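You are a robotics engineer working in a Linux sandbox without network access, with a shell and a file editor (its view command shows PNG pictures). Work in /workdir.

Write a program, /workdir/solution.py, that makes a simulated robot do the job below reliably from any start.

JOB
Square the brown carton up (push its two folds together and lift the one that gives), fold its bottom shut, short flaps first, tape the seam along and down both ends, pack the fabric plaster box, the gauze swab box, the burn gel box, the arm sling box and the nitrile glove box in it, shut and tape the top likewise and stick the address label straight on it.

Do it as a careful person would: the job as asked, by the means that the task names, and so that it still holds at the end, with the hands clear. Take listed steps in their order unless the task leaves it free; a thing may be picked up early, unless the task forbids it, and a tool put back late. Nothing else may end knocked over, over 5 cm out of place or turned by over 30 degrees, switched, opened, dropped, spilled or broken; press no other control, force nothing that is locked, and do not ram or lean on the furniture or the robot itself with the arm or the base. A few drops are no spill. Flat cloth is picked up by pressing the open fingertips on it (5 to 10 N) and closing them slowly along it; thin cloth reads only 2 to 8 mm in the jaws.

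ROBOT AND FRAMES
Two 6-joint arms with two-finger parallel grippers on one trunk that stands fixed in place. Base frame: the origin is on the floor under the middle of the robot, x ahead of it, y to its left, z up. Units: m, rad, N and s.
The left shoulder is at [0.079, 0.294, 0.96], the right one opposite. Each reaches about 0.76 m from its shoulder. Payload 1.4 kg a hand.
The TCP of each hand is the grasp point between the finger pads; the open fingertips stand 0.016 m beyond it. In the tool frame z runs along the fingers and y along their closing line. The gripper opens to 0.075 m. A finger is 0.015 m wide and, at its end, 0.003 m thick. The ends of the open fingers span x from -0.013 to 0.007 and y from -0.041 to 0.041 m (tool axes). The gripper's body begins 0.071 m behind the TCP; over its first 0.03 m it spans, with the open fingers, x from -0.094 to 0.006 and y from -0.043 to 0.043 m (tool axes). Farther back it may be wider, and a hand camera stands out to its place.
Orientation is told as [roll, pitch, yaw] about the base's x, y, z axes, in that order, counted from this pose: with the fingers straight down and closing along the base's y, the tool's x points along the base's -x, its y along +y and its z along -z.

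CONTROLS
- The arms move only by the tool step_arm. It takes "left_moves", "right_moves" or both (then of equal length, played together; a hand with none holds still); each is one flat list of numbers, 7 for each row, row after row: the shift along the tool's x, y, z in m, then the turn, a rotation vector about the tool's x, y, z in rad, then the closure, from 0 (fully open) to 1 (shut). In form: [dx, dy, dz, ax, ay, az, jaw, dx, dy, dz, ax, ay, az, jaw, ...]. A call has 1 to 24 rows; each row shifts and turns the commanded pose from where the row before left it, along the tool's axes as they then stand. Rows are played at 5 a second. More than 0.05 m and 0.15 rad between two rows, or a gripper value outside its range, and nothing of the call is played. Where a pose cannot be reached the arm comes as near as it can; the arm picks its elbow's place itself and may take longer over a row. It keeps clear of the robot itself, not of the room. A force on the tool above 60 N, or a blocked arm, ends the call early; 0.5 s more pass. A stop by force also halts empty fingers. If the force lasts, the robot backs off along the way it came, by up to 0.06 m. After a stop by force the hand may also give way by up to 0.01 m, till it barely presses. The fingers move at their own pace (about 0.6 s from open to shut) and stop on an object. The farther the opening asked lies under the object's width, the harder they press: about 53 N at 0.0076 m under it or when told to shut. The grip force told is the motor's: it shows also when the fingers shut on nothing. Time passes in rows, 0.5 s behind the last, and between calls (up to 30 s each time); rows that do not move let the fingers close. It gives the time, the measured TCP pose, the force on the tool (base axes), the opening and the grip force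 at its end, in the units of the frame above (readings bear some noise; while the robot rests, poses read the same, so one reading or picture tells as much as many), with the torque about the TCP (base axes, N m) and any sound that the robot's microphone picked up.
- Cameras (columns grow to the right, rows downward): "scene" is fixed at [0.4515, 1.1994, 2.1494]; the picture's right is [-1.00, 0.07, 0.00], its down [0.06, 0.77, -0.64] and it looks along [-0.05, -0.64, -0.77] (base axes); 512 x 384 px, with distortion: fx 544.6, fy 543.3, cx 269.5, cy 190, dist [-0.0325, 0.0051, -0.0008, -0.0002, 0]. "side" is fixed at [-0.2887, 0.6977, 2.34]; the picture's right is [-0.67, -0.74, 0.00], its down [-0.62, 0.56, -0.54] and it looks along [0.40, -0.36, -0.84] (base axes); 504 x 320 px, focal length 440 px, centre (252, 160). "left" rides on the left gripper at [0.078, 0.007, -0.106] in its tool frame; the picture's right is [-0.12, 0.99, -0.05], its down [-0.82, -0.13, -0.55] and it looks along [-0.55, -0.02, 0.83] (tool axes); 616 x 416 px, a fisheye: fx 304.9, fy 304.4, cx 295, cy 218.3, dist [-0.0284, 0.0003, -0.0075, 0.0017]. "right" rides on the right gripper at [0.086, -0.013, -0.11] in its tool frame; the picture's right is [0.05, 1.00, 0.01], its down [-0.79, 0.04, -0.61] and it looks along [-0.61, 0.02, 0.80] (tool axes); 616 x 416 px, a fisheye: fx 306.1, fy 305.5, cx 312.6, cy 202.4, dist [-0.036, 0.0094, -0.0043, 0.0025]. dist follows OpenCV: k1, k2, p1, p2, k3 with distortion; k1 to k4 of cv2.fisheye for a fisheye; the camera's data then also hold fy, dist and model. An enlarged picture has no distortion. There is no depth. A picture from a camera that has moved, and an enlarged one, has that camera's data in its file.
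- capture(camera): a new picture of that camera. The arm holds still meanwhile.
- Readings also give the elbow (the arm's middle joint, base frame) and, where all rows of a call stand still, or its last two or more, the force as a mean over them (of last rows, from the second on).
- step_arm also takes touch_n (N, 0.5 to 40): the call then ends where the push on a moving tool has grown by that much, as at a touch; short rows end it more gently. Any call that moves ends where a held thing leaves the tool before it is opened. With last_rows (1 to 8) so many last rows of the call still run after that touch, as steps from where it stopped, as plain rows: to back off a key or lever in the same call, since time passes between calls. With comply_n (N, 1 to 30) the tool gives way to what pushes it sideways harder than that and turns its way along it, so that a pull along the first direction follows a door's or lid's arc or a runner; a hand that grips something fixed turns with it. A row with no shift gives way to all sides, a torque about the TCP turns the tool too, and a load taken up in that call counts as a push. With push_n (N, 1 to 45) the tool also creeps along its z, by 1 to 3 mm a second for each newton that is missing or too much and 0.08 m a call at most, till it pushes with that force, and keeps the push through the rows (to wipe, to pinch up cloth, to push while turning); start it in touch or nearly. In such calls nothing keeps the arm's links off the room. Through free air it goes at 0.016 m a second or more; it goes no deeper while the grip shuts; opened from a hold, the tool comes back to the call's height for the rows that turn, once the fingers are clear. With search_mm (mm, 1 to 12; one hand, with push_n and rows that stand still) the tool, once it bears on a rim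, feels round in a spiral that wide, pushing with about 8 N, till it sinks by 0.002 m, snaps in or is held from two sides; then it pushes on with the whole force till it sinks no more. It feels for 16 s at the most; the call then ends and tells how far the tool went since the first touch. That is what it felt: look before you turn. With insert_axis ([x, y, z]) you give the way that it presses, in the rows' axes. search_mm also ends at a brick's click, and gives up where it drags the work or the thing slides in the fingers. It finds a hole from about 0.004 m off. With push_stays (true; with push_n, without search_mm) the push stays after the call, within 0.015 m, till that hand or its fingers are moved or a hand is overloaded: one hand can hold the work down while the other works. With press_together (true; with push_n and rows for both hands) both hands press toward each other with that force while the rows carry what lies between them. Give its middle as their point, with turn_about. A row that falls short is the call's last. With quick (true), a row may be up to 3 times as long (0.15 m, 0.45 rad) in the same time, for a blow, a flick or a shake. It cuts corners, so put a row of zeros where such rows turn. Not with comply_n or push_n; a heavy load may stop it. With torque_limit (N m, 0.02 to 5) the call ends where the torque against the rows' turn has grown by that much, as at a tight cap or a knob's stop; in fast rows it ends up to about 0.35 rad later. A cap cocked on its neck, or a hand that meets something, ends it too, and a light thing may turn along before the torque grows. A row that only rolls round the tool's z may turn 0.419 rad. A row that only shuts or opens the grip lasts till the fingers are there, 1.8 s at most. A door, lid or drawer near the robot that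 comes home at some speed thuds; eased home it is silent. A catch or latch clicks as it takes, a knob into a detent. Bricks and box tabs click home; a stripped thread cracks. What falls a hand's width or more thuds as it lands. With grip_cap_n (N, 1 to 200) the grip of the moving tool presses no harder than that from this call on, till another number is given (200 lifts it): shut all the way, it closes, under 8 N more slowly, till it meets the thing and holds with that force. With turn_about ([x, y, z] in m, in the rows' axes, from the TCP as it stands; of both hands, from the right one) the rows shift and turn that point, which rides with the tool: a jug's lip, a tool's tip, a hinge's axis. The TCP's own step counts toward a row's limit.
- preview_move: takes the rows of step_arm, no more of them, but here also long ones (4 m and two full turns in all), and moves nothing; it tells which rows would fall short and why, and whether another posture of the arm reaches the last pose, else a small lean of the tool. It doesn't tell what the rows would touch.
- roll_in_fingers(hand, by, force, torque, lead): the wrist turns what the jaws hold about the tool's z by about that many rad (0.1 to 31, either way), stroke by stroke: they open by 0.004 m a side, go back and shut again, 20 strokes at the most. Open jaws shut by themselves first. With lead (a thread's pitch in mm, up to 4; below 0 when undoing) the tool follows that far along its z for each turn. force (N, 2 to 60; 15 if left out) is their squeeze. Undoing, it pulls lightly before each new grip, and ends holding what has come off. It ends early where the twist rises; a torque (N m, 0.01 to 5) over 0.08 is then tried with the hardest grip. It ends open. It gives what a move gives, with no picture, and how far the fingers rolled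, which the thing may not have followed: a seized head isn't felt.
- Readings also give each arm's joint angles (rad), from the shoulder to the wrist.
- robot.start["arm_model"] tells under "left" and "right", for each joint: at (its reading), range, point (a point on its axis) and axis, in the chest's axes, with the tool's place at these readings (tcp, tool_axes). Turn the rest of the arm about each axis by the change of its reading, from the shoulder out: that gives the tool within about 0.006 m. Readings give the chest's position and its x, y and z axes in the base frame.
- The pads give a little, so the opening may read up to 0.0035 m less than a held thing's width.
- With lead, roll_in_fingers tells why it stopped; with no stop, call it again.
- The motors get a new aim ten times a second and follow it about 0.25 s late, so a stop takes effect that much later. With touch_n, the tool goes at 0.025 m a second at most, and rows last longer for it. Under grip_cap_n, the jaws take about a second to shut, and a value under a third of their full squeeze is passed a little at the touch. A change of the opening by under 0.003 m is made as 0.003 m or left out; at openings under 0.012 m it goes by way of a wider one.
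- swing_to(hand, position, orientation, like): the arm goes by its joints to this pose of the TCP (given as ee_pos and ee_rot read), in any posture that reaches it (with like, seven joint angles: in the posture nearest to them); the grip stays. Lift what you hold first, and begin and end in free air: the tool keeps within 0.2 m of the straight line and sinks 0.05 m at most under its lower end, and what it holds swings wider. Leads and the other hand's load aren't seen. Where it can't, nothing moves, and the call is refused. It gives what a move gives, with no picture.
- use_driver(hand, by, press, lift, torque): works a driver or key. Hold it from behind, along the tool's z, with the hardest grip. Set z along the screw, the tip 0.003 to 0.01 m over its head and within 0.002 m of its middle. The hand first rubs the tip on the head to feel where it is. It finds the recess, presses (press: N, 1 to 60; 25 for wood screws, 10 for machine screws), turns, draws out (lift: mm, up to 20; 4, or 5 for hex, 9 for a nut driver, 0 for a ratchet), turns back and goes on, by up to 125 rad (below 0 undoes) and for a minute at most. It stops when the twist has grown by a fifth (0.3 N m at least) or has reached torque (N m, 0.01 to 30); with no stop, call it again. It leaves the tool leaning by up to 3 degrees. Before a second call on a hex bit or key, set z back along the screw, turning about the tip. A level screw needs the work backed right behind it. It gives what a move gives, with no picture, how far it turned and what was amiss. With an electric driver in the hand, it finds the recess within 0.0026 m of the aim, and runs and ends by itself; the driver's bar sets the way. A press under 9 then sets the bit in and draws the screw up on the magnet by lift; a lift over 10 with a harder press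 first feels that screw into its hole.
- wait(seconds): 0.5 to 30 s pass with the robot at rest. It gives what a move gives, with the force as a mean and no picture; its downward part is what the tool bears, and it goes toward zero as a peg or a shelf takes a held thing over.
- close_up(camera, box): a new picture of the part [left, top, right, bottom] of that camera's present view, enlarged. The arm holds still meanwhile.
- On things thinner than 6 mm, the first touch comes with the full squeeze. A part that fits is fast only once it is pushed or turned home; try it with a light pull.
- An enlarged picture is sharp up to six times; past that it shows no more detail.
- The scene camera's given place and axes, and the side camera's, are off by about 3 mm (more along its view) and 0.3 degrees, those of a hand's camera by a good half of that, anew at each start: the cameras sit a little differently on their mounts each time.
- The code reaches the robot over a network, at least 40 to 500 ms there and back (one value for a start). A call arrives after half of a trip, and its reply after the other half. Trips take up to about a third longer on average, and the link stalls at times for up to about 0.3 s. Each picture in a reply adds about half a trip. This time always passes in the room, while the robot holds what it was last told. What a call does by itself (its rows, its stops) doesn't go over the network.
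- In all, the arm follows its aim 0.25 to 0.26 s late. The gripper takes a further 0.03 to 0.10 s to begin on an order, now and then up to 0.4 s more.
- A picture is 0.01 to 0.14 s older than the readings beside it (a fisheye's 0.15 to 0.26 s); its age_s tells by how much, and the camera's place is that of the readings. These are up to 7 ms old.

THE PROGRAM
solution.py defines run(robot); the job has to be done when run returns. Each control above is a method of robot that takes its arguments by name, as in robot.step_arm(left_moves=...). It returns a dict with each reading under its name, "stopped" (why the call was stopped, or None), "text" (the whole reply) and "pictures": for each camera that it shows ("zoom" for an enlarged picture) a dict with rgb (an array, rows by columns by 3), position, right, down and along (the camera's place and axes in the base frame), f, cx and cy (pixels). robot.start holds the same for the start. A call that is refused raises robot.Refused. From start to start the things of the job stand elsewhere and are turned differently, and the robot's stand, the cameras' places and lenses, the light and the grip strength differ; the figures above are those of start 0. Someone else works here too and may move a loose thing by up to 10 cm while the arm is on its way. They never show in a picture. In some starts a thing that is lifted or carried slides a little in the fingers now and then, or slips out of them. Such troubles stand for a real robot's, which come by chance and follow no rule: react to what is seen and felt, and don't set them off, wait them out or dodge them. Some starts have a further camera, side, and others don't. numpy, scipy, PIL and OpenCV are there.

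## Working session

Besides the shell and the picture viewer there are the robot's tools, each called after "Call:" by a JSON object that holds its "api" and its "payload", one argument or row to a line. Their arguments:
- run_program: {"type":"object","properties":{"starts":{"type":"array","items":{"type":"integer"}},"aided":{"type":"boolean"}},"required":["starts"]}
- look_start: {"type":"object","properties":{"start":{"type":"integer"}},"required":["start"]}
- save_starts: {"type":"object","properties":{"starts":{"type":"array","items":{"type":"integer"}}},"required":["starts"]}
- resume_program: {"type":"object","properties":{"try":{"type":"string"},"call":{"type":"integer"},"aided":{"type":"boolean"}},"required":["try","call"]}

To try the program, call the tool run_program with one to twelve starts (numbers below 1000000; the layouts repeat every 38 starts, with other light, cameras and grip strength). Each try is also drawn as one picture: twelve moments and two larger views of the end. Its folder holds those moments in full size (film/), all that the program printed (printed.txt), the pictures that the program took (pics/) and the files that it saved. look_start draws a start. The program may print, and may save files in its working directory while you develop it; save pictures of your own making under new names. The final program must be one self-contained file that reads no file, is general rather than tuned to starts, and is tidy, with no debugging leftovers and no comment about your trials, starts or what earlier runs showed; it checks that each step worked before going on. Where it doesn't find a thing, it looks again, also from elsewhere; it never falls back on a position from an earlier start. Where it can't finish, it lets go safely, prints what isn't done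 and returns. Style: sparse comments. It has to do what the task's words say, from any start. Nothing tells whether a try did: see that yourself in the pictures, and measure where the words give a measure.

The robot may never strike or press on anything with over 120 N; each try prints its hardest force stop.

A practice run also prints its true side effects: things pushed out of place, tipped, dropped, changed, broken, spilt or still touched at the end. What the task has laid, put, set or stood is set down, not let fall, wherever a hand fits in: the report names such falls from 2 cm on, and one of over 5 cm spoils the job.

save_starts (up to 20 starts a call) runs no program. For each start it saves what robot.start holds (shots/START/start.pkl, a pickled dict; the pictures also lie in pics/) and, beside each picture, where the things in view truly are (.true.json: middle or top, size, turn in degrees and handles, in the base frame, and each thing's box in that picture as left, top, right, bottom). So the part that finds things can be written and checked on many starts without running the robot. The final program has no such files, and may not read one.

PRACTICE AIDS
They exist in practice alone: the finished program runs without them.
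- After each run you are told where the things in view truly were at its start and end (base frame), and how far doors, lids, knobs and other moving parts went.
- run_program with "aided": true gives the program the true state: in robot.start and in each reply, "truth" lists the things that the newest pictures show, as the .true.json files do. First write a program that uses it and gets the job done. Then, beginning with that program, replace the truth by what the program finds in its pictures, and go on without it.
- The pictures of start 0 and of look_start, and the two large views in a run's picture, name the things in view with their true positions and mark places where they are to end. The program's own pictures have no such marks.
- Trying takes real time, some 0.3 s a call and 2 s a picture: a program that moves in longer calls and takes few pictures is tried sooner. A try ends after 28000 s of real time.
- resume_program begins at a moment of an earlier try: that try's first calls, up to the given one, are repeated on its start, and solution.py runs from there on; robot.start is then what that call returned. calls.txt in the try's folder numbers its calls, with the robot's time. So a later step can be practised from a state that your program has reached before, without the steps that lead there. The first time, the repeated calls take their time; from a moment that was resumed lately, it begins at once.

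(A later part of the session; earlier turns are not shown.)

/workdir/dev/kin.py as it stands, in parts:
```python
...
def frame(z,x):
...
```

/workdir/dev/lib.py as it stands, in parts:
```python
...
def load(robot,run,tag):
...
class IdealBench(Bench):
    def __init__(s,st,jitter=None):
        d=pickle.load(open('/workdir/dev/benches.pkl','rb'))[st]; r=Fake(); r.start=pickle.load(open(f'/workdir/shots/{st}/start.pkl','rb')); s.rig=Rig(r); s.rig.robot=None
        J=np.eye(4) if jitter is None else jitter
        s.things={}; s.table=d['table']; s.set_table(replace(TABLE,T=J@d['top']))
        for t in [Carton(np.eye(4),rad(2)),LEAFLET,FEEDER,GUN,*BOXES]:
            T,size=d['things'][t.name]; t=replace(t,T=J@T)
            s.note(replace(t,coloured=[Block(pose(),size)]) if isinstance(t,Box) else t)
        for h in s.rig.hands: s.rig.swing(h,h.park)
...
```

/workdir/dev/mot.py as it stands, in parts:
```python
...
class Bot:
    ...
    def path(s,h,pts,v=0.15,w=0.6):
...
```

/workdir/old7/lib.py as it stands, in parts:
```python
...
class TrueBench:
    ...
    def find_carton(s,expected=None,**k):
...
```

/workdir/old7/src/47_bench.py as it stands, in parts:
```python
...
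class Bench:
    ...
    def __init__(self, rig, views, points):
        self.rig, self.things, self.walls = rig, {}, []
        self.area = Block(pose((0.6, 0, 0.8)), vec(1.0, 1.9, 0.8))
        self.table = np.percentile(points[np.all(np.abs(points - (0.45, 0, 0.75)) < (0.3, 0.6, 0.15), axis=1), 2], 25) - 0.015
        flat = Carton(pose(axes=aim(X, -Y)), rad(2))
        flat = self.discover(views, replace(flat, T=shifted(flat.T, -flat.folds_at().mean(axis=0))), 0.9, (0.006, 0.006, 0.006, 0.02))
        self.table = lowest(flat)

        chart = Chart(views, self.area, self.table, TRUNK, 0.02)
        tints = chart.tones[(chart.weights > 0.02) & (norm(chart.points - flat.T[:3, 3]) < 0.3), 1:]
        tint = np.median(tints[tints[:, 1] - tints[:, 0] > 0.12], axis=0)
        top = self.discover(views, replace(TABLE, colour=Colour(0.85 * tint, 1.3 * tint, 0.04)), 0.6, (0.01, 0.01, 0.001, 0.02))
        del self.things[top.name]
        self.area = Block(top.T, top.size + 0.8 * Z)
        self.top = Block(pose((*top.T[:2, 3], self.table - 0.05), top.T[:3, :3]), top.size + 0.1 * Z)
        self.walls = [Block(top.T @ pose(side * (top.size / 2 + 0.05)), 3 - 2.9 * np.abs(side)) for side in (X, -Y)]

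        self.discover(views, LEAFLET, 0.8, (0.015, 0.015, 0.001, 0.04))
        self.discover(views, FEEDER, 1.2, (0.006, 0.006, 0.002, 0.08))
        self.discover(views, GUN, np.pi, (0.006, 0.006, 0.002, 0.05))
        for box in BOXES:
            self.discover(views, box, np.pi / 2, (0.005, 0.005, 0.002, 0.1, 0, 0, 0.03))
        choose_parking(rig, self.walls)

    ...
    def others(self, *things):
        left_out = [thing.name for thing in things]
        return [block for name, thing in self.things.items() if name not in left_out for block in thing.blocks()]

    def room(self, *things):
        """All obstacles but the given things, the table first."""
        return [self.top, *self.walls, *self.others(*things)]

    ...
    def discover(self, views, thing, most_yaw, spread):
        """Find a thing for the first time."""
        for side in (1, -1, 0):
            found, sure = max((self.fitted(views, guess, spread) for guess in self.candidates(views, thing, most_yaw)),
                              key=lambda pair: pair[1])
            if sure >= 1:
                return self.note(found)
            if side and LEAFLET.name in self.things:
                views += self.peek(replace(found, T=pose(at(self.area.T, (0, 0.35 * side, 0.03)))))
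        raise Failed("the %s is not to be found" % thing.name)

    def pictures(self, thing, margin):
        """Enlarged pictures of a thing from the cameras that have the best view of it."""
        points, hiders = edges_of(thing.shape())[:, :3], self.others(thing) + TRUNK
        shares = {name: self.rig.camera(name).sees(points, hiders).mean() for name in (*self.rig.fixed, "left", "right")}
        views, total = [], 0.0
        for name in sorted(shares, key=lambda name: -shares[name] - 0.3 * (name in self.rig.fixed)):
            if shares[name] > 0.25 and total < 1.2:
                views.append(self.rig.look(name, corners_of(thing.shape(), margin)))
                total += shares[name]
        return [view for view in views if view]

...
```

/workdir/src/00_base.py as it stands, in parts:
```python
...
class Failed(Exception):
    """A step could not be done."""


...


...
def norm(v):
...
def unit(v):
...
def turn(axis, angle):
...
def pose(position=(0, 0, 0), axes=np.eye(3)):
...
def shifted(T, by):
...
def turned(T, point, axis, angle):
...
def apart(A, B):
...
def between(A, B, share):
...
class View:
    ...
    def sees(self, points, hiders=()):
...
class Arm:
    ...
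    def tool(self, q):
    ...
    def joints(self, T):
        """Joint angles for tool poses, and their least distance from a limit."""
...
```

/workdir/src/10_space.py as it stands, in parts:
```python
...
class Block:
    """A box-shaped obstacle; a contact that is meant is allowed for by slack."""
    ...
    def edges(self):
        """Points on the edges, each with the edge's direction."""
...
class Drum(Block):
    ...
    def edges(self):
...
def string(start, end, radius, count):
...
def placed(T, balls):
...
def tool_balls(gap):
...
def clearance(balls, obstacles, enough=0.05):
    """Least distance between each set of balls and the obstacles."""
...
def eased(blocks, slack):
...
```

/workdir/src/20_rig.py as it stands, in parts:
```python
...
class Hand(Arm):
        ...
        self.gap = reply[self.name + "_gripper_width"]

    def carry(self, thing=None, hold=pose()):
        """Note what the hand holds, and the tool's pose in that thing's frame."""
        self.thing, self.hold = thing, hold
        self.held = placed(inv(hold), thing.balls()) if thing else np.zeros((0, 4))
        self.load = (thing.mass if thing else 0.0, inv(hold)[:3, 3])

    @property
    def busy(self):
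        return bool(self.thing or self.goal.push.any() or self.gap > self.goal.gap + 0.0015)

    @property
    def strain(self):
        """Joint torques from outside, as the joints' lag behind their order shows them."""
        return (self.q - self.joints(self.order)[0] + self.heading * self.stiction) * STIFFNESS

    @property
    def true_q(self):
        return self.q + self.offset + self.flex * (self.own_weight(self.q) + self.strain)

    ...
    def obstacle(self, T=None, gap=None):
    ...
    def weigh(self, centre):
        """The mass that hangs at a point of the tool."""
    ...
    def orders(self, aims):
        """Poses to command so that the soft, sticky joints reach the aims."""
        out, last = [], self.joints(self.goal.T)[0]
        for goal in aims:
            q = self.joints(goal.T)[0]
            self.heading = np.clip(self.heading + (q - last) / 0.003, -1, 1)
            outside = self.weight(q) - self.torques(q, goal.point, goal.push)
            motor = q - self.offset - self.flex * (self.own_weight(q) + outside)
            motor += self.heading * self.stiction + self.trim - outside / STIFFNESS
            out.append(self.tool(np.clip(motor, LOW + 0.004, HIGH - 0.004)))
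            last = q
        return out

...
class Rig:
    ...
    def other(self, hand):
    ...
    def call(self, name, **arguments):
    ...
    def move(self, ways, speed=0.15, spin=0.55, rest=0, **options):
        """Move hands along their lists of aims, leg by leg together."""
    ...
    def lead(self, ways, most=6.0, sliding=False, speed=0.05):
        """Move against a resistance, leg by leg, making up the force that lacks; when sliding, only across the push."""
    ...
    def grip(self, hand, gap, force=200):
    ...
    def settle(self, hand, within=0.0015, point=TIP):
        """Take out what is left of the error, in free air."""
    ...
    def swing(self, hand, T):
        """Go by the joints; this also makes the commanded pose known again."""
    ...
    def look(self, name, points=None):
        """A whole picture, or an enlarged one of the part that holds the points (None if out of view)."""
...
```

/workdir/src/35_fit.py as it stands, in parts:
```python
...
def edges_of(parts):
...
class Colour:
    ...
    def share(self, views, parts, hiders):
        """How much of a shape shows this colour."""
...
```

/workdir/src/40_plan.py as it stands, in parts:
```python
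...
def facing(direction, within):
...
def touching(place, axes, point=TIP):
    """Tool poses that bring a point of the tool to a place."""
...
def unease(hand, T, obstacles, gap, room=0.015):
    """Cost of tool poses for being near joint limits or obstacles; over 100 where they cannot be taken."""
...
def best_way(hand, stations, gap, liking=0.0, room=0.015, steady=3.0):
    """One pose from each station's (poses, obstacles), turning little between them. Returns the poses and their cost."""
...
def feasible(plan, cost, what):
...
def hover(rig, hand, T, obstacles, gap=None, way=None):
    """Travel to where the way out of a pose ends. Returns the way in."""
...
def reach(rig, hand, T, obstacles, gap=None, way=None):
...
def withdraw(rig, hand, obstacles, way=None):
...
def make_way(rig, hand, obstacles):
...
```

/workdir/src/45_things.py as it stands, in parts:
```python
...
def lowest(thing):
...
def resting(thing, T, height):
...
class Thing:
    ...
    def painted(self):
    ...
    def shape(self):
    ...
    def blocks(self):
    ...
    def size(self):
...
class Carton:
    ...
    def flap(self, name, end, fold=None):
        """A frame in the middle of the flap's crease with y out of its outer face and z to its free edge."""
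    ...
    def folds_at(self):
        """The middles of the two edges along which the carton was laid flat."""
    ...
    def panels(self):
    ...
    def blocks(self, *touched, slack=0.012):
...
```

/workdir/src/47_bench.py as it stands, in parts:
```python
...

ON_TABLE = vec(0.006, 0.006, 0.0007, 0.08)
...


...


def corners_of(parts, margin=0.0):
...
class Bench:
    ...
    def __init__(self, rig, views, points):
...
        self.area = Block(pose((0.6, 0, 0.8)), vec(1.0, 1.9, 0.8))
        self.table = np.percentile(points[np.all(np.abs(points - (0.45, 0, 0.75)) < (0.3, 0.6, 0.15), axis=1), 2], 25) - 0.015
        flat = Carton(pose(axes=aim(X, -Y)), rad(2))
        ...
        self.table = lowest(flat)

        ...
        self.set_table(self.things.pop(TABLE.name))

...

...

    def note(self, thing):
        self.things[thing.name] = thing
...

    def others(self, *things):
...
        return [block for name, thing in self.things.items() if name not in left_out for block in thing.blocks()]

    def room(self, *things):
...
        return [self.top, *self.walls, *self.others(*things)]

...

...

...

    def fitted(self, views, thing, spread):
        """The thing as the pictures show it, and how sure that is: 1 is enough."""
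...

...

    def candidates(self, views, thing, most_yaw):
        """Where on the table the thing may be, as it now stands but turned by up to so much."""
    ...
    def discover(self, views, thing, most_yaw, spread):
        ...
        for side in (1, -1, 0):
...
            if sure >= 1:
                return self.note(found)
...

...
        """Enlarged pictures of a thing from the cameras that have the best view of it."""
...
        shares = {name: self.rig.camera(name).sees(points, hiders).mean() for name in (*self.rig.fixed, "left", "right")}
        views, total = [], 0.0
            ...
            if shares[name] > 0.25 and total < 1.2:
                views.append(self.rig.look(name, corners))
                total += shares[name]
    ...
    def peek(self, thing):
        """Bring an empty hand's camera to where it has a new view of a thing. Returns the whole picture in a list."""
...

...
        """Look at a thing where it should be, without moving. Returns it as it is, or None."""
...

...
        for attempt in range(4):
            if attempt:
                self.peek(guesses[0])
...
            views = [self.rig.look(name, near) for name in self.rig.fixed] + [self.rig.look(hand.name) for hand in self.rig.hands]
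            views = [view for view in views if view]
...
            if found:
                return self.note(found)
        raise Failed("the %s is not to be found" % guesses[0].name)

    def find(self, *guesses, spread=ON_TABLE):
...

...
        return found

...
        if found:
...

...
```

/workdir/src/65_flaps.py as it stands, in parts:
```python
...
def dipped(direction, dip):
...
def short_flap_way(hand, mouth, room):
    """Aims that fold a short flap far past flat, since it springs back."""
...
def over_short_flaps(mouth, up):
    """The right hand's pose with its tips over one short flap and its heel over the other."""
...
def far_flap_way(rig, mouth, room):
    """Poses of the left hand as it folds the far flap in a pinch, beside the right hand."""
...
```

```bash
cd /workdir && cat > src/50_handling.py <<'E'


# ---------------------------------------------------------------- taking and laying

HANDY = 14.0


def least(costs):
    return np.unravel_index(costs.argmin(), costs.shape)


def grasp_costs(rig, thing, places, room, gap=None):
    """Costs by place, hand and hold. The first obstacle is what the thing rests on."""
    holds, dislike = thing.holds()
    obstacles = room and eased(room[:1], 0.01) + room[1:] + TRUNK
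    return np.stack([unease(hand, places[..., None, :, :] @ holds, obstacles, gap or thing.opening) + dislike
                     for hand in rig.hands], axis=-2)


def find_place(rig, bench, thing, first, then, room, shunned=()):
    """Where to lay a thing, given what each grasp costs before and after. Returns the place, the grasp and the cost."""
    places = bench.places(np.arange(-thing.half_turn, thing.half_turn, np.pi / 12)) @ pose((thing.T[2, 3] - bench.table) * Z)
    balls = placed(places, thing.balls())
    clear = clearance(balls, room[1:], 0.04)
    cost = 4 * (1 - clear / 0.04) ** 2 + 3 * norm((places - thing.T)[:, :3, 3]) + 3 * (bench.margin(balls).min(axis=1) < 0.03)
    cost += sum(2.0 * (clearance(balls, other.blocks()) < 0.02) for other in shunned)
    fit_ones = (clear > 0.012) & (bench.margin(places[:, :3, 3]) > 0.04) & (bench.margin(balls).min(axis=1) > -0.01)
    places, cost = feasible(places[fit_ones], 100 * ~fit_ones.any(), "lay down the " + thing.name), cost[fit_ones]
    for obstacles, most, chance in (([], 300, 3), (room, 1, 0)):
        grasps = grasp_costs(rig, thing, places, obstacles)
        total = cost + (grasps + first).min(axis=(1, 2)) + (grasps + then).min(axis=(1, 2))
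        keep = np.argsort(total + chance * np.random.default_rng(0).random(len(total)))[:most]
        places, cost = places[keep], cost[keep]
    return places[0], least(grasps[keep[0]] + first), total.min()


def take(rig, bench, thing, grasp):
    hand, hold = rig.hands[grasp[0]], thing.holds()[0][grasp[1]]
    make_way(rig, rig.other(hand), bench.room())
    hover(rig, hand, thing.T @ hold, bench.room(), thing.opening)
    thing = bench.confirm(thing)
    reach(rig, hand, thing.T @ hold, bench.room(), thing.opening)
    if abs(rig.grip(hand, 0, thing.squeeze) + 0.001 - thing.size[1]) > 0.006:
        raise Failed("the %s was not gripped" % thing.name)
    hand.carry(thing, hold)
    rig.go(hand, shifted(hand.goal.T, 0.015 * Z), speed=0.04)
    withdraw(rig, hand, bench.room(), way=Z)
    if thing.mass:
        rig.go(hand, shifted(hand.goal.T, 0.015 * Z), speed=0.05, rest=2)
        hand.load = (np.clip(hand.weigh(hand.load[1]), 0.6 * thing.mass, 1.5 * thing.mass), hand.load[1])
    return hand


def lay(rig, bench, hand, place):
    thing, room = replace(hand.thing, T=place), bench.room()
    hover(rig, hand, place @ hand.hold, room, way=Z)
    bench.see_held(hand)
    reach(rig, hand, shifted(place, 0.003 * Z) @ hand.hold, room, way=Z)
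    down = place @ hand.hold
    rig.go(hand, down, speed=0.02)
    hand.carry()
    rig.go(hand, down, rest=2)
    rig.grip(hand, min(hand.gap + (0.03 if thing.mass else 0.009), OPEN_WIDTH))
    bench.note(thing)
    withdraw(rig, hand, bench.room(), way=Z)


def draw_nearer(rig, bench, box):
    """Press on a box's nearer end and slide it towards the shoulder; it swings round behind the fingertips."""
    hand = min(rig.hands, key=lambda hand: norm(hand.base - box.T[:3, 3]))
    spot = min(at(box.T, box.size * [(0.2, 0, 0.5), (-0.2, 0, 0.5)]), key=lambda point: norm(point - hand.base))
    steps = turn(Z, vec(0, 0.4, -0.4, 0.8, -0.8)) @ unit((hand.base - spot) * (1, 1, 0)) * vec(0.07, 0.05, 0.03)[:, None, None]
    steps = steps.reshape(-1, 3)
    step = steps[clearance(placed(shifted(box.T, steps), box.balls()), bench.others(box), 0.025).argmax()]
    stations = [(touching(place, facing(-Z, 1.3)), bench.room(box) + eased(box.blocks(), 0.012)) for place in (spot, spot + step)]
    start, end = feasible(*best_way(hand, stations, 0, steady=20), "reach the " + box.name)
    make_way(rig, rig.other(hand), bench.room())
    reach(rig, hand, shifted(start, 0.025 * Z), bench.room(), 0, way=Z)
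    bench.confirm(box)
    rig.go(hand, start, Aim(start, 0, -4 * Z), Aim(end, 0, 2 * unit(step) - 4 * Z), end, speed=0.04)
    bench.note(replace(box, T=shifted(box.T, step)))
    withdraw(rig, hand, bench.room(), way=Z)
    bench.seek(bench.things[box.name])


def put_aside(rig, bench, thing, then):
    """Lay a thing on a free place that suits the next grasp, or at least bring it within reach."""
    first = grasp_costs(rig, thing, thing.T, bench.room(thing))
    if first.min() > 100 and isinstance(thing, Box):
        return draw_nearer(rig, bench, thing)
    place, grasp, cost = find_place(rig, bench, thing, first, then, bench.room(thing) + bench.kept_free(thing))
    lay(rig, bench, take(rig, bench, thing, feasible(grasp, cost, "move the " + thing.name)), place)


def fetch(rig, bench, thing, then):
    """Take a thing with a grasp that costs little afterwards, laying it down in between if need be. Returns the grasp."""
    for limit in (HANDY, 100, 100, 100):
        thing = bench.things[thing.name]
        total = grasp_costs(rig, thing, thing.T, bench.room(thing)) + then
        if total.min() < min(limit + then.min(), 100):
            take(rig, bench, thing, least(total))
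            return least(total)
        put_aside(rig, bench, thing, then)
    raise Failed("the %s cannot be taken as needed" % thing.name)


def bring(rig, bench, thing, places, costs):
    """Bring a thing to one of the places, whose costs are given by place, hand and hold."""
    hand, hold = fetch(rig, bench, thing, feasible(costs.min(axis=0), costs.min(), "lay down the " + thing.name))
    lay(rig, bench, rig.hands[hand], places[costs[:, hand, hold].argmin()])


def put_down(rig, bench, hand):
    """Lay what a hand holds on the nearest free place where it can be taken again."""
    thing = hand.thing
    first = np.full((2, len(thing.holds()[0])), 1e4)
    first[rig.hands.index(hand), norm((thing.holds()[0] - hand.hold).reshape(-1, 16)).argmin()] = 0
    place, _, cost = find_place(rig, bench, thing, first, 0, bench.room() + bench.kept_free(thing))
    lay(rig, bench, hand, place if cost < 100 else thing.T)


def let_go(rig, bench):
    """Take both hands off the work and park them, empty."""
    rig.move({hand: [hand.T] for hand in rig.hands}, 0.04)
    for hand in rig.hands:
        if hand.thing and hand.gap < 0.5 * hand.thing.size[1]:
            bench.note(replace(hand.thing, T=shifted(hand.thing.T, (hand.T - hand.thing.T)[:3, 3] * (1, 1, 0))))
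            hand.carry()
        if not hand.thing and hand.busy:
            rig.grip(hand, min(hand.gap + 0.02, OPEN_WIDTH))
        withdraw(rig, hand, bench.room() + [rig.other(hand).obstacle()], way=0.5 * Z - hand.T[:3, 2])
    for hand in sorted(rig.hands, key=lambda hand: hand.busy):
        if hand.thing:
            put_down(rig, bench, hand)
        make_way(rig, hand, bench.room())
        rig.swing(hand, hand.park)
E
python3 - <<'E'
import sys; sys.path.insert(0,'/workdir/dev'); from ed import sub
sub('47',"self.rig, self.things, self.walls = rig, {}, []","self.rig, self.things, self.walls, self.zones, self.packed = rig, {}, [], [], []",
"        left_out = [thing.name for thing in things]\n","        left_out = [thing.name for thing in (*things, *(hand.thing for hand in self.rig.hands)) if thing]\n",
"    def note(self, thing):",'''    @property
    def boxes(self):
        return [thing for thing in self.things.values() if isinstance(thing, Box)]

    def note(self, thing):''',
'''        """All obstacles but the given things, the table first."""''','''        """All obstacles but the given things and those in the hands, the table first."""''',
"    def fitted(self,",'''    def kept_free(self, thing):
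        return [zone for user, zone in self.zones if user != thing.name]

    def margin(self, points):
        """How far points are inside the table's edges."""
        return (self.top.size / 2 - np.abs(at(inv(self.top.T), points[..., :3])))[..., :2].min(axis=-1)

    def places(self, yaws, step=0.025):
        """Level frames all over the part of the table that is within reach."""
        spots = np.array(list(product(np.arange(0.22, 0.7, step), np.arange(-0.75, 0.75, step), [self.table])))
        return pose(spots[self.margin(spots) > 0.03, None], turn(Z, yaws)).reshape(-1, 4, 4)

    def fitted(self,''',
'''    def glance(self, thing, spread=ON_TABLE):.....guesses[0].name)
''','''    def glance(self, *guesses, spread=ON_TABLE):
        """Look at a thing where it should be, without moving. Returns it as it is, or None."""
        views = self.pictures(guesses, 0.01 + 2 * spread[0])
        found, sure = self.likeliest(views, guesses, spread)
        if spread[0] > 0.008:
            found, sure = self.fitted(views, found, 0.5 * spread)
        return found if sure >= 1 else None

    def seek(self, *guesses, spread=ON_TABLE):
        """Search the table for a thing, if need be from other places."""
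        for attempt in range(4):
            if attempt:
                self.peek(guesses[0])
            near = Block(pose(guesses[0].T[:3, 3]), vec(0.45, 0.45 + 0.3 * attempt, 0.1)).corners
            views = [self.rig.look(name, near) for name in self.rig.fixed] + [self.rig.look(hand.name) for hand in self.rig.hands]
            views = [view for view in views if view]
            candidates = [candidate for guess in guesses for candidate in self.candidates(views, guess, guess.half_turn)]
            best, sure = self.likeliest(views, [guesses[0], *candidates], spread)
            found = sure > 0.7 and self.glance(best, spread=spread)
            if found:
                return self.note(found)
        raise Failed("the %s is not to be found" % guesses[0].name)

    def find(self, *guesses, spread=ON_TABLE):
        return self.note(self.glance(*guesses, spread=spread) or self.seek(*guesses, spread=spread))

    def confirm(self, thing):
        """Find a thing again just before it is touched."""
        found = self.find(thing)
        if np.any(vec(*apart(found.T, thing.T)) > (0.015, 0.15)):
            raise Moved("the %s is no longer where it was" % thing.name)
        return found

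    def see_held(self, hand):
        """Check how a thing sits in the fingers."""
        if hand.gap < 0.5 * hand.thing.size[1]:
            raise Failed("the %s has slipped out of the fingers" % hand.thing.name)
        found = self.glance(replace(hand.thing, T=hand.T @ inv(hand.hold)), spread=IN_HAND)
        if found:
            hand.hold = inv(found.T) @ hand.T

    def review(self):
        """Look whether the loose things are still where they were."""
        views = [self.rig.look(name) for name in (*self.rig.fixed, "left", "right")]
        for thing in (self.gun, *self.boxes):
            hiders, points = self.others(thing) + TRUNK, edges_of(thing.painted())[:, :3]
            clear = [view for view in views if view.sees(points, hiders).mean() > 0.7]
            if clear and thing.colour.share(clear, thing.painted(), hiders) < 0.2:
                self.find(thing)
''',
'''    def pictures(self, thing, margin):.....+ TRUNK
''','''    def pictures(self, guesses, margin):
        """Enlarged pictures of a thing from the cameras that have the best view of it."""
        points, hiders = edges_of(guesses[0].shape())[:, :3], self.others(guesses[0]) + TRUNK
        corners = np.vstack([corners_of(guess.shape(), margin) for guess in guesses])
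''',"self.rig.look(name, corners_of(thing.shape(), margin))","self.rig.look(name, corners)",
'''            found, sure = max((self.fitted(views, guess, spread) for guess in self.candidates(views, thing, most_yaw)),
                              key=lambda pair: pair[1])
''','''            found, sure = self.likeliest(views, self.candidates(views, thing, most_yaw), spread)
''',"    def candidates(self,",'''    def likeliest(self, views, guesses, spread):
        return max((self.fitted(views, guess, spread) for guess in guesses), key=lambda pair: pair[1])

    def candidates(self,''',
"ON_TABLE = vec(0.006, 0.006, 0.0007, 0.08)\n",'''ON_TABLE = vec(0.006, 0.006, 0.0007, 0.08)
IN_HAND = vec(0.004, 0.004, 0.004, 0.04, 0.04, 0.04)


def doubt(place, shear=0.02, bottom=0.03, top=0.03):
    """How far a carton may be from where it is thought to be, and its flaps from their angles."""
    return vec(place, place, 0.001, 7 * place, shear, *[bottom, top] * 4)
''')
sub('00','''    """A step could not be done."""
''','''    """A step could not be done."""


class Moved(Failed):
    """A thing has been moved while the hand was on its way to it."""
''')
E
cat > src/55_square.py <<'E'


# ---------------------------------------------------------------- squaring the carton

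CREASE = 0.35
TIP_THICKNESS = 0.0032


def corner_first(push, side):
    """Tool axes that lead with the front corner of one fingertip."""
    x, y, z = (ANY_AXES.mT @ push).T * vec(1, side, 1)[:, None]
    return ANY_AXES[(x > 0.15) & (y > 0.15) & (z - 0.14 * y > 0.1)]


def tip_corner(hand, gap):
    return vec(0.007, -hand.side * (gap / 2 + TIP_THICKNESS), 0.016)


def opening_stages(carton):
    """The lying carton as it slides to the right and opens, to a little past square."""
    shears = [carton.shear] + [shear for shear in rad([32, 60, 85, 108]) if shear > carton.shear + 0.2]
    slides = 0.075 * (np.cos(carton.shear) - np.maximum(np.cos(shears), 0))
    return [replace(carton, T=carton.T @ pose(slide * X), shear=shear) for slide, shear in zip(slides, shears)]


def fold_way(hand, stages, room):
    """Poses that keep a fingertip's corner in a fold. At first the other finger rests on the table and sets its height."""
    k, side = (1 - hand.side) // 2, -hand.side
    height = stages[0].folds_at()[k, 2] - stages[0].folds_at()[0, 2] + 0.0035
    height *= height < 0.025
    gap = max(height / 0.45 - 2 * TIP_THICKNESS, 0)
    stations = []
    for stage in stages:
        fold, opposite = stage.folds_at()[[k, 1 - k]]
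        axes = corner_first(unit((opposite - fold) * (1, 1, k)), side)
        if stage is stages[0] and height:
            rise = side * axes[:, 2, 1]
            axes = axes[(rise > 0.3 + 0.2 * (1 - k)) & (rise < 0.6) & (axes[:, 2, 0] < -0.05)]
        stations.append((touching(fold, axes, tip_corner(hand, gap)), eased(room[:1] + stage.blocks(), 0.004) + room[1:] + TRUNK))
    way, cost = best_way(hand, stations, gap, room=0.008)
    return way, k * max(height / (side * way[0][2, 1] + 1e-9) - 2 * TIP_THICKNESS, 0), cost


def push_folds(rig, bench, force, most):
    """Push the folds together, lifting the right one, and bend the carton on to the given shear, since it springs back."""
    left, right = rig.hands
    room, stages = bench.room(Carton), opening_stages(bench.carton)
    along, axes, corners = bench.carton.T[:3, 0], {}, {}

    def aims(n, push, off=0.0, down=0.0, lift=0.0):
        folds = stages[n].folds_at()
        return {hand: [Aim(touching(fold - off * hand.side * along + lift * Z, axes[hand][n], corners[hand]), None,
                           push * hand.side * unit(folds[1] - folds[0]) - down * (fold[2] < bench.table + 0.025) * Z, corners[hand])]
                for hand, fold in zip(rig.hands, folds) if hand in axes}

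    for hand in rig.hands:
        way, gap, cost = fold_way(hand, stages, room)
        axes[hand] = [T[:3, :3] for T in feasible(way, cost, "push the carton's folds")]
        corners[hand] = tip_corner(hand, rig.grip(hand, gap))
        reach(rig, hand, aims(0, 0, 0.008, lift=0.03)[hand][0].T, bench.room(), way=Z)
    stages = opening_stages(bench.confirm(bench.carton))
    rig.move(aims(0, 0, 0.008, lift=0.008), speed=0.05)
    for hand in rig.hands:
        rig.settle(hand, 0.002)
    rig.move(aims(0, 0, 0.008, 4), speed=0.03)
    for n, stage in enumerate(stages):
        lever = LENGTH * WIDTH * np.sin(stage.shear) / norm(np.subtract(*stage.folds_at()))
        push = force if stage.shear < rad(40) else CREASE / lever
        if n == 0:
            rig.move(aims(0, 0.4 * push, 0, 3), speed=0.02)
        rig.move(aims(n, push, lift=0.003 * (n > 0)), speed=0.06 if n else 0.02)

    last = stages[-1]
    hinge, fold = at(last.T, (LENGTH / 2, WIDTH / 2, 0)), at(right.goal.T, corners[right])

    def bent(shear, down):
        place = hinge + turn(last.T[:3, 2], last.shear - shear) @ (fold - hinge)
        return Aim(touching(place, axes[right][-1], corners[right]), None, -down * (Z + 0.2 * along), corners[right])

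    bench.note(replace(last, shear=rad(88)))
    rig.go(right, bent(rad(115), 5), speed=0.04)
    rig.go(left, left.goal.T)
    withdraw(rig, left, room + replace(last, shear=rad(135)).blocks(), way=0.3 * Z - along)
    rig.go(right, bent(rad(125), 4), bent(most, 5), speed=0.04, rest=12)
    rig.go(right, bent(rad(120), 1.5), bent(rad(105), 1), bent(rad(90), 0), speed=0.04)
    withdraw(rig, right, bench.room(), way=Z + along)
    stand_clear(rig, bench)
    bench.find(bench.carton, *stages[-3::-1], spread=doubt(0.012, 0.12))


def square(rig, bench):
    force, most = 14.0, rad(136)
    for _ in range(4):
        push_folds(rig, bench, force, most)
        if bench.carton.shear > rad(82):
            return
        if bench.carton.shear > rad(68):
            most = min(most + 1.2 * (FLAT - bench.carton.shear), rad(155))
        else:
            force += 3
    raise Failed("the carton does not stay square")
E
cat > src/60_carton.py <<'E'


# ---------------------------------------------------------------- turning the carton

CLASP = 6.0
LEVEL_AXES = np.array([turn(Z, bearing) @ turn(Y, np.pi / 2 + dip) @ turn(Z, roll) for bearing, dip, roll
                       in product(np.arange(-2.4, 2.41, 0.12), (0, 0.09, 0.18), np.arange(24) * np.pi / 12)])


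class Mouth:
    """The upper end of a standing carton as the robot faces it: its walls' names, its middle and its axes."""

    def __init__(self, carton):
        self.end = TOP if carton.T[2, 2] > 0 else BOTTOM
        self.right, self.left = sorted(("left", "right"), key=lambda name: carton.wall(name)[0][:3, 1] @ (-0.5, 1, 0))
        self.along = unit(carton.T[:3, 0] * (1, 1, 0)) * (1 if self.left == "right" else -1)
        self.out = np.cross(self.along, Z)
        self.near, self.far = sorted(("front", "back"), key=lambda name: carton.wall(name)[0][:3, 1] @ self.out)
        self.middle = np.mean([carton.flap(name, self.end)[0][:3, 3] for name in (self.near, self.far)], axis=0) + CARD / 2 * Z
        self.carton = carton

    def place(self, along=0.0, out=0.0, up=0.0):
        return self.middle + along * self.along + out * self.out + up * Z

    def ground(self):
        """A level frame on the table under the carton, with x away from the robot."""
        return pose((*self.middle[:2], lowest(self.carton)), aim(Z, self.out))

    def moved_to(self, ground):
        return replace(self.carton, T=ground @ inv(self.ground()) @ self.carton.T)

    def fold(self, name):
        return self.carton.folds.get((name, self.end), 0.0)

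    def folded(self, short, *long):
        """The carton with its short flaps and, if given, its near and its far flap at these angles."""
        return self.carton.folded(self.end, left=short, right=short, **dict(zip((self.near, self.far), long)))

    def flaps(self, *names):
        return [(name, self.end) for name in names or WALLS]

    def doubt(self, place, folds):
        return doubt(place, 0.02, *(folds, 0.02)[::-self.end])


def standing(carton, ground, end):
    """The carton stood on a level frame with that end up; what is now its upper wall faces the robot."""
    return resting(carton, ground @ pose(axes=aim(end * Z, end * Y * (-1 if carton.T[2, 1] < -0.5 else 1))), ground[2, 3])


def carton_balls(carton):
    """Balls along the carton's outermost edges."""
    return np.vstack([placed(T, string((-length / 2, 0, z), (length / 2, 0, z), 0.004, 6))
                      for T, length in (carton.flap(*flap) for flap in FLAPS) for z in (0, FLAP)])


def choose_ground(bench, balls, room, liking, check, what):
    """Find a level frame that has room for the balls and passes a check. Returns what the check gives for it."""
    grounds = bench.places(rad(np.arange(-20, 66, 5)), 0.016)
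    rim = np.c_[turn(Z, np.arange(12) * np.pi / 6) @ X * (HALF_WIDTH, HALF, 0), np.zeros(12)]
    margin = bench.margin(placed(grounds, rim)).min(axis=1).clip(None, 0.06)
    usable = (margin > 0.012) & (np.abs(grounds[:, 1, 3]) < 0.35) & (grounds[:, 0, 3] < 0.58)
    grounds = grounds[usable]
    clear = clearance(placed(grounds, balls), room[1:] + TRUNK, 0.06)
    cost = 6 * (1 - margin[usable] / 0.06) ** 2 + 8 * (1 - clear / 0.06) ** 2 + 100 * (clear < 0.012)
    grounds, cost = grounds[cost < 100], cost[cost < 100]
    cost += liking(grounds)
    for _ in range(min(np.sum(cost < 100), 60)):
        k = cost.argmin()
        try:
            return check(grounds[k])
        except Failed:
            cost += 3 * np.exp(-(effort(grounds, grounds[k]) / 0.04) ** 2)
            cost[k] = np.inf
    raise Failed("there is no room to " + what)


def effort(grounds, start):
    """How far a carton's ends have to go between level frames."""
    return norm((grounds - start)[..., :3, 3]) + 0.15 * norm((grounds - start)[..., :3, 0])


def clasp_way(hand, stages, spot, room):
    """Aims that press shut fingertips on an end wall from stage to stage. They hold only while the hand is about level."""
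    name, stations, pushes = max(("left", "right"), key=lambda wall: stages[0].wall(wall)[0][1, 1] * hand.side), [], []
    for stage in stages:
        wall = stage.panels()[name]
        pushes.append(-wall.T[:3, 1])
        axes = LEVEL_AXES[LEVEL_AXES[:, :, 2] @ pushes[-1] > 0.4]
        corners = np.where(axes.mT @ pushes[-1] > 0, (0.007, 0.003, 0.016), (-0.008, -0.003, 0.016))
        T = touching(at(wall.T, CARD / 2 * Y) + stage.T[:3, :3] @ spot, axes, corners)
        T = T[(hand.joints(T)[1] > 0.05) & (hand.joints(shifted(T, -0.015 * pushes[-1]))[1] > 0.03)]
        T = T[clearance(placed(T, tool_balls(0)), [wall]) > -0.0005]
        stations.append((T, room + TRUNK + stage.blocks(*WALLS)))
    way = feasible(*best_way(hand, stations, 0), "clasp the carton")
    return [Aim(T, 0, CLASP * push) for T, push in zip(way, pushes)]


def clasp_ways(rig, stages, spot, room):
    swept = clearance(np.array([carton_balls(stage) for stage in stages[1:]]), room[1:] + TRUNK)
    feasible(None, 100 * (swept.min() < 0.008), "move the carton")
    return {hand: clasp_way(hand, stages, spot, room) for hand in rig.hands}, stages[-1]


def clasp(rig, bench, ways, end):
    """Move the carton between both hands; it can swing about the line between them."""
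    start = bench.carton
    for hand, way in ways.items():
        reach(rig, hand, shifted(way[0].T, -0.015 * unit(way[0].push)), bench.room(), 0, way=Z - way[0].push)
    bench.confirm(start)
    rig.move({hand: [way[0].T, way[0]] for hand, way in ways.items()}, 0.04)
    rig.move({hand: way[1:] for hand, way in ways.items()}, 0.045, 0.3, rest=2)
    rig.move({hand: [way[-1].T, shifted(way[-1].T, -0.015 * unit(way[-1].push))] for hand, way in ways.items()}, 0.04)
    bench.note(end)
    for hand, way in ways.items():
        withdraw(rig, hand, bench.room(), way=Z - way[-1].push)
    stand_clear(rig, bench)
    bench.find(end, start, spread=doubt(0.01))


def tip_over(rig, bench, goal):
    """Lift the standing carton by its near side, so that it rolls on to its far wall, where it can be stood on the goal."""
    mouth, room = Mouth(bench.carton), bench.room(Carton)
    carton, start = mouth.carton, mouth.ground()
    spot = -0.055 * mouth.out @ carton.T[:3, :3]
    rolled = [inv(start) @ resting(carton, turned(carton.T, at(carton.T, spot), mouth.along, angle), bench.table).T
              for angle in rad([0, 12, 28, 48, 65, 90])]
    rolled = [shifted(T, 0.011 * k * X) for k, T in enumerate(rolled)]

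    def check(ground):
        stages = [replace(carton, T=between(start, ground, share) @ T) for share, T in zip((0, 0.1, 0.3, 0.65, 0.95, 1), rolled)]
        rolling_way(rig, stages[-1], standing(stages[-1], goal, -mouth.end), room)
        return clasp_ways(rig, stages, spot, room)

    balls = carton_balls(replace(carton, T=rolled[-1]))
    clasp(rig, bench, *choose_ground(bench, balls, room, lambda grounds: 30 * effort(grounds, goal), check, "turn the carton over"))


def rolling_way(rig, lying, upright, room):
    """A hand and poses that stand a lying carton up: pinch the upper flap, lift, and roll half a turn about the slanting fingers."""
    end, name = Mouth(upright).end, max(WALLS, key=lambda wall: lying.wall(wall)[0][2, 1])
    best = (None, np.inf)
    for hand, slant, flip in product(rig.hands[::-1], np.arange(-0.6, 0.61, 0.15), (0, np.pi)):
        hold = pose((0, 0, FLAP - 0.028), turn(Y, slant) @ DOWN @ turn(Z, flip))
        held = placed(inv(lying.flap(name, end, -0.2)[0] @ hold), carton_balls(lying.folded(end, **{name: -0.2})))
        ends, total = [], 3 * slant ** 2
        for carton, bends in ((lying, vec(0.25, 0.4, 0.55, 0.7, 0.85)), (upright, vec(0.25, 0.35, 0.45, 0.55, 0.65))):
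            T = carton.flap(name, end, -bends)[0] @ hold
            cost = unease(hand, T, room + TRUNK, 0.05) + 4 * bends ** 2
            ends.append(T[cost.argmin()])
            total += cost.min()
        before = pose(at(lying.flap(name, end)[0], hold[:3, 3]), ends[0][:3, :3])
        total += unease(hand, before[None], room + TRUNK, 0.06)[0]
        if total > min(best[1], 100):
            continue
        axes = hand.tool(np.linspace(*hand.joints(np.array(ends))[0], 13))[:, :3, :3]
        places = np.linspace(ends[0][:3, 3], ends[1][:3, 3], 13)
        for back, clear in product((0, 0.04, 0.08), (0.04, 0.08, 0.11)):
            way = pose(places - back * unit(ends[0][:3, 2] * (1, 1, 0)), axes)
            way[:, 2, 3] += np.maximum(lowest(lying) + clear - placed(way, held)[..., 2].min(axis=1), 0)
            free = clearance(placed(way, held), room + TRUNK, 0.04).min()
            cost = total + unease(hand, way, room + TRUNK, 0).max() + 10 * (back + clear) + 10 * (1 - free / 0.04) ** 2
            best = min(best, ((hand, [before, ends[0], *way, ends[1]]), cost + 100 * (free < 0.01)), key=lambda plan: plan[1])
    return feasible(*best, "stand the carton up")


def stand_up(rig, bench, ground, end):
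    lying = bench.carton
    upright = standing(lying, ground, end)
    hand, (before, *way) = rolling_way(rig, lying, upright, bench.room(Carton))
    hover(rig, hand, before, bench.room(), 0.06)
    bench.confirm(lying)
    reach(rig, hand, before, bench.room(), 0.06)
    rig.go(hand, Aim(between(before, way[0], 0.5), 0.03), Aim(way[0], 0.014), speed=0.03)
    pinch_card(rig, hand, 30)
    rig.go(hand, *way[1:], speed=0.1, spin=0.5)
    bench.note(upright)
    rig.go(hand, Aim(way[-1], None, -1.5 * Z), speed=0.04)
    rig.go(hand, way[-1])
    rig.grip(hand, 0.05)
    withdraw(rig, hand, bench.room())
    stand_clear(rig, bench)
    bench.find(upright, lying, spread=Mouth(upright).doubt(0.014, 0.1))


def pinch_card(rig, hand, force=200):
    if not 0.3 * CARD < rig.grip(hand, 0, force) < 2.5 * CARD:
        raise Failed("a flap was not gripped")


def slide(rig, bench, liking, avoided=()):
    """Slide the standing carton to a place that is liked, between both hands."""
    mouth, room = Mouth(bench.carton), bench.room(Carton)
    start, spot = mouth.ground(), 0.028 * Z

    def check(ground):
        return clasp_ways(rig, [mouth.moved_to(T) for T in between(start, ground, np.linspace(0, 1, 5))], spot, room)

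    balls = carton_balls(mouth.moved_to(pose()))
    clasp(rig, bench, *choose_ground(bench, balls, [*room, *avoided], liking, check, "move the carton"))


def stand(rig, bench, ground, end):
    """Get the carton to stand near a level frame, with that end up."""
    for _ in range(5):
        axis = bench.carton.T[:3, 2] * end
        if abs(axis[2]) < 0.7:
            stand_up(rig, bench, ground, end if axis[0] < 0 else -end)
        elif axis[2] < 0:
            tip_over(rig, bench, ground)
        elif passes(check_flaps, rig, Mouth(bench.carton), bench.room(Carton)):
            return
        else:
            slide(rig, bench, lambda grounds: 200 * effort(grounds, ground))
    raise Failed("the carton does not stand as it should")
E
python3 - <<'E'
import sys; sys.path.insert(0,'/workdir/dev'); from ed import sub
sub('40',"def route(hand,",'''def passes(check, *arguments):
    try:
        check(*arguments)
    except Failed:
        return False
    return True


def route(hand,''')
sub('50',"def let_go(rig",'''def stand_clear(rig, bench):
    for hand in rig.hands[::-1]:
        make_way(rig, hand, bench.room())


def let_go(rig''')
sub('65','''class Mouth:.....names or WALLS]


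''','',
'''    for hand, way in ways.items():
        reach(rig, hand, way[0].T, room + mouth.carton.blocks(), 0).....bench.find_carton(mouth.folded(1.35, 0, 0))
''','''    for hand, way in ways.items():
        reach(rig, hand, way[0].T, bench.room(), 0)
    bench.confirm(mouth.carton)
    rig.lead({hand: way[1:] for hand, way in ways.items()}, 3)
    rig.call("wait", seconds=10)
    rig.move({hand: [goal.T for goal in way[:3:-1]] for hand, way in ways.items()}, 0.06)
    bench.note(mouth.folded(1.3))
    for hand in rig.hands:
        withdraw(rig, hand, bench.room())
    stand_clear(rig, bench)
    mouth = Mouth(bench.find(mouth.folded(1.35), mouth.folded(0.7), spread=mouth.doubt(0.01, 0.14)))
    if min(mouth.fold("left"), mouth.fold("right")) < 0.9:
        raise Failed("a short flap does not stay folded")
''',
'''def fold_long_flaps(rig, bench, target):.....    bench.find_carton(folded)
''','''def check_flaps(rig, mouth, room):
    """Raises Failed unless the flaps can be folded where the carton stands. Returns the left hand's hold on the far flap."""
    mouth = Mouth(mouth.folded(0, 0, 0))
    hold = far_flap_way(rig, mouth, room)[3]
    edge_way(rig.right, mouth, NEAR_FOLDS[::3], room + [rig.left.obstacle(hold, CARD)])
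    for hand in rig.hands:
        short_flap_way(hand, mouth, room)
    return hold


def fold_long_flaps(rig, bench, ground):
    """The right hand keeps the short flaps down till the far flap has passed over them. Then the carton is drawn to a level frame."""
    left, right = rig.hands
    mouth, room = Mouth(bench.carton), bench.room(Carton)
    way = far_flap_way(rig, mouth, room)
    hover(rig, left, way[0], bench.room(), 0.05)
    bench.confirm(mouth.carton)
    reach(rig, left, way[0], bench.room(), 0.05)
    pinch_card(rig, left)
    reach(rig, right, over_short_flaps(mouth, 0.035), bench.room(), 0, way=Z)
    rig.go(right, Aim(over_short_flaps(mouth, -0.011), 0, -1.5 * Z), speed=0.04)
    rig.go(left, *[Aim(T, 0, -3 * Z) for T in way[1:4]], speed=0.05, spin=0.3)
    begun = bench.note(mouth.folded(FLAT, mouth.fold(mouth.near), 0.8))
    withdraw(rig, right, bench.room(), way=Z)

    mouth = Mouth(bench.note(bench.glance(begun, spread=mouth.doubt(0.005, 0.08)) or begun))
    aims = edge_way(right, mouth, NEAR_FOLDS, room + [left.obstacle()])
    reach(rig, right, shifted(aims[0].T, 0.012 * Z), bench.room(), way=Z)
    rig.go(left, *[Aim(T, 0, -5 * Z) for T in way[4:]], speed=0.05, spin=0.3, rest=18)
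    rig.go(left, Aim(way[3], 0, -3 * Z), speed=0.05)
    rig.lead({right: aims + aims[-1:],
              left: [Aim(way[3], 0, -3 * Z - goal.push * (0.6, 0.6, 0)) for goal in aims + aims[-1:]]}, 3)
    rig.go(left, way[3])
    rig.call("wait", seconds=4)
    rig.go(right, *[goal.T for goal in aims[:3:-1]], shifted(aims[4].T, 0.03 * Z), speed=0.05)
    folded = bench.note(mouth.folded(FLAT, 0.85, 0.8))
    make_way(rig, right, bench.room())

    mouth = Mouth(bench.glance(folded, spread=mouth.doubt(0.006, 0.1)) or folded)
    drag = between(mouth.ground(), ground, np.linspace(0.2, 1, 5)) @ inv(mouth.ground()) @ left.T
    rig.go(left, *drag[left.joints(drag)[1] > 0.02], speed=0.06, spin=0.3)
    rig.settle(left, 0.003)
    rig.grip(left, 0.025)
    mouth = Mouth(mouth.moved_to(ground))
    bench.note(mouth.folded(1.45, 0.85, 0.58 * FAR_FOLDS[len(way) - 1]))
    withdraw(rig, left, bench.room())
    stand_clear(rig, bench)
    mouth = Mouth(bench.find(bench.carton, spread=mouth.doubt(0.009, 0.14)))
    if min(mouth.fold(mouth.near), mouth.fold(mouth.far)) < 0.35:
        raise Failed("a long flap does not stay folded")
''',
'''def edge_way(hand, mouth, name, folds, other, obstacles):.....(inward > 0)
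''','''def edge_way(hand, mouth, folds, obstacles):
    """Aims that bear the near flap down with the fingers lying across its edge."""
    stations = []
    for fold in folds:
        carton = mouth.folded(FLAT, fold, 0.8)
        edge = at(carton.flap(mouth.near, mouth.end)[0], FLAP * Z)
        T = touching(edge + 0.05 * Z, facing(dipped(mouth.out, max(fold - 0.7, 0)), 0.36), SHANK)
        for _ in range(8):
            T = shifted(T, -clearance(placed(T, tool_balls(0)), [carton.panels()[mouth.near, mouth.end]])[:, None] * Z)
        stations.append((T, obstacles + TRUNK + carton.blocks(*mouth.flaps(mouth.near), slack=0.01)))
    way = feasible(*best_way(hand, stations, 0, room=0.01), "fold the near flap")
    leans = np.maximum(0.38 - folds / 3, 0)
''',"FAR_FOLDS = rad(vec(0, 15, 30, 45, 55, 63, 70))","FAR_FOLDS, NEAR_FOLDS = rad(vec(0, 15, 30, 45, 55, 63, 70)), rad(np.arange(0, 91, 10))")
E
```

```text
(no output)
```

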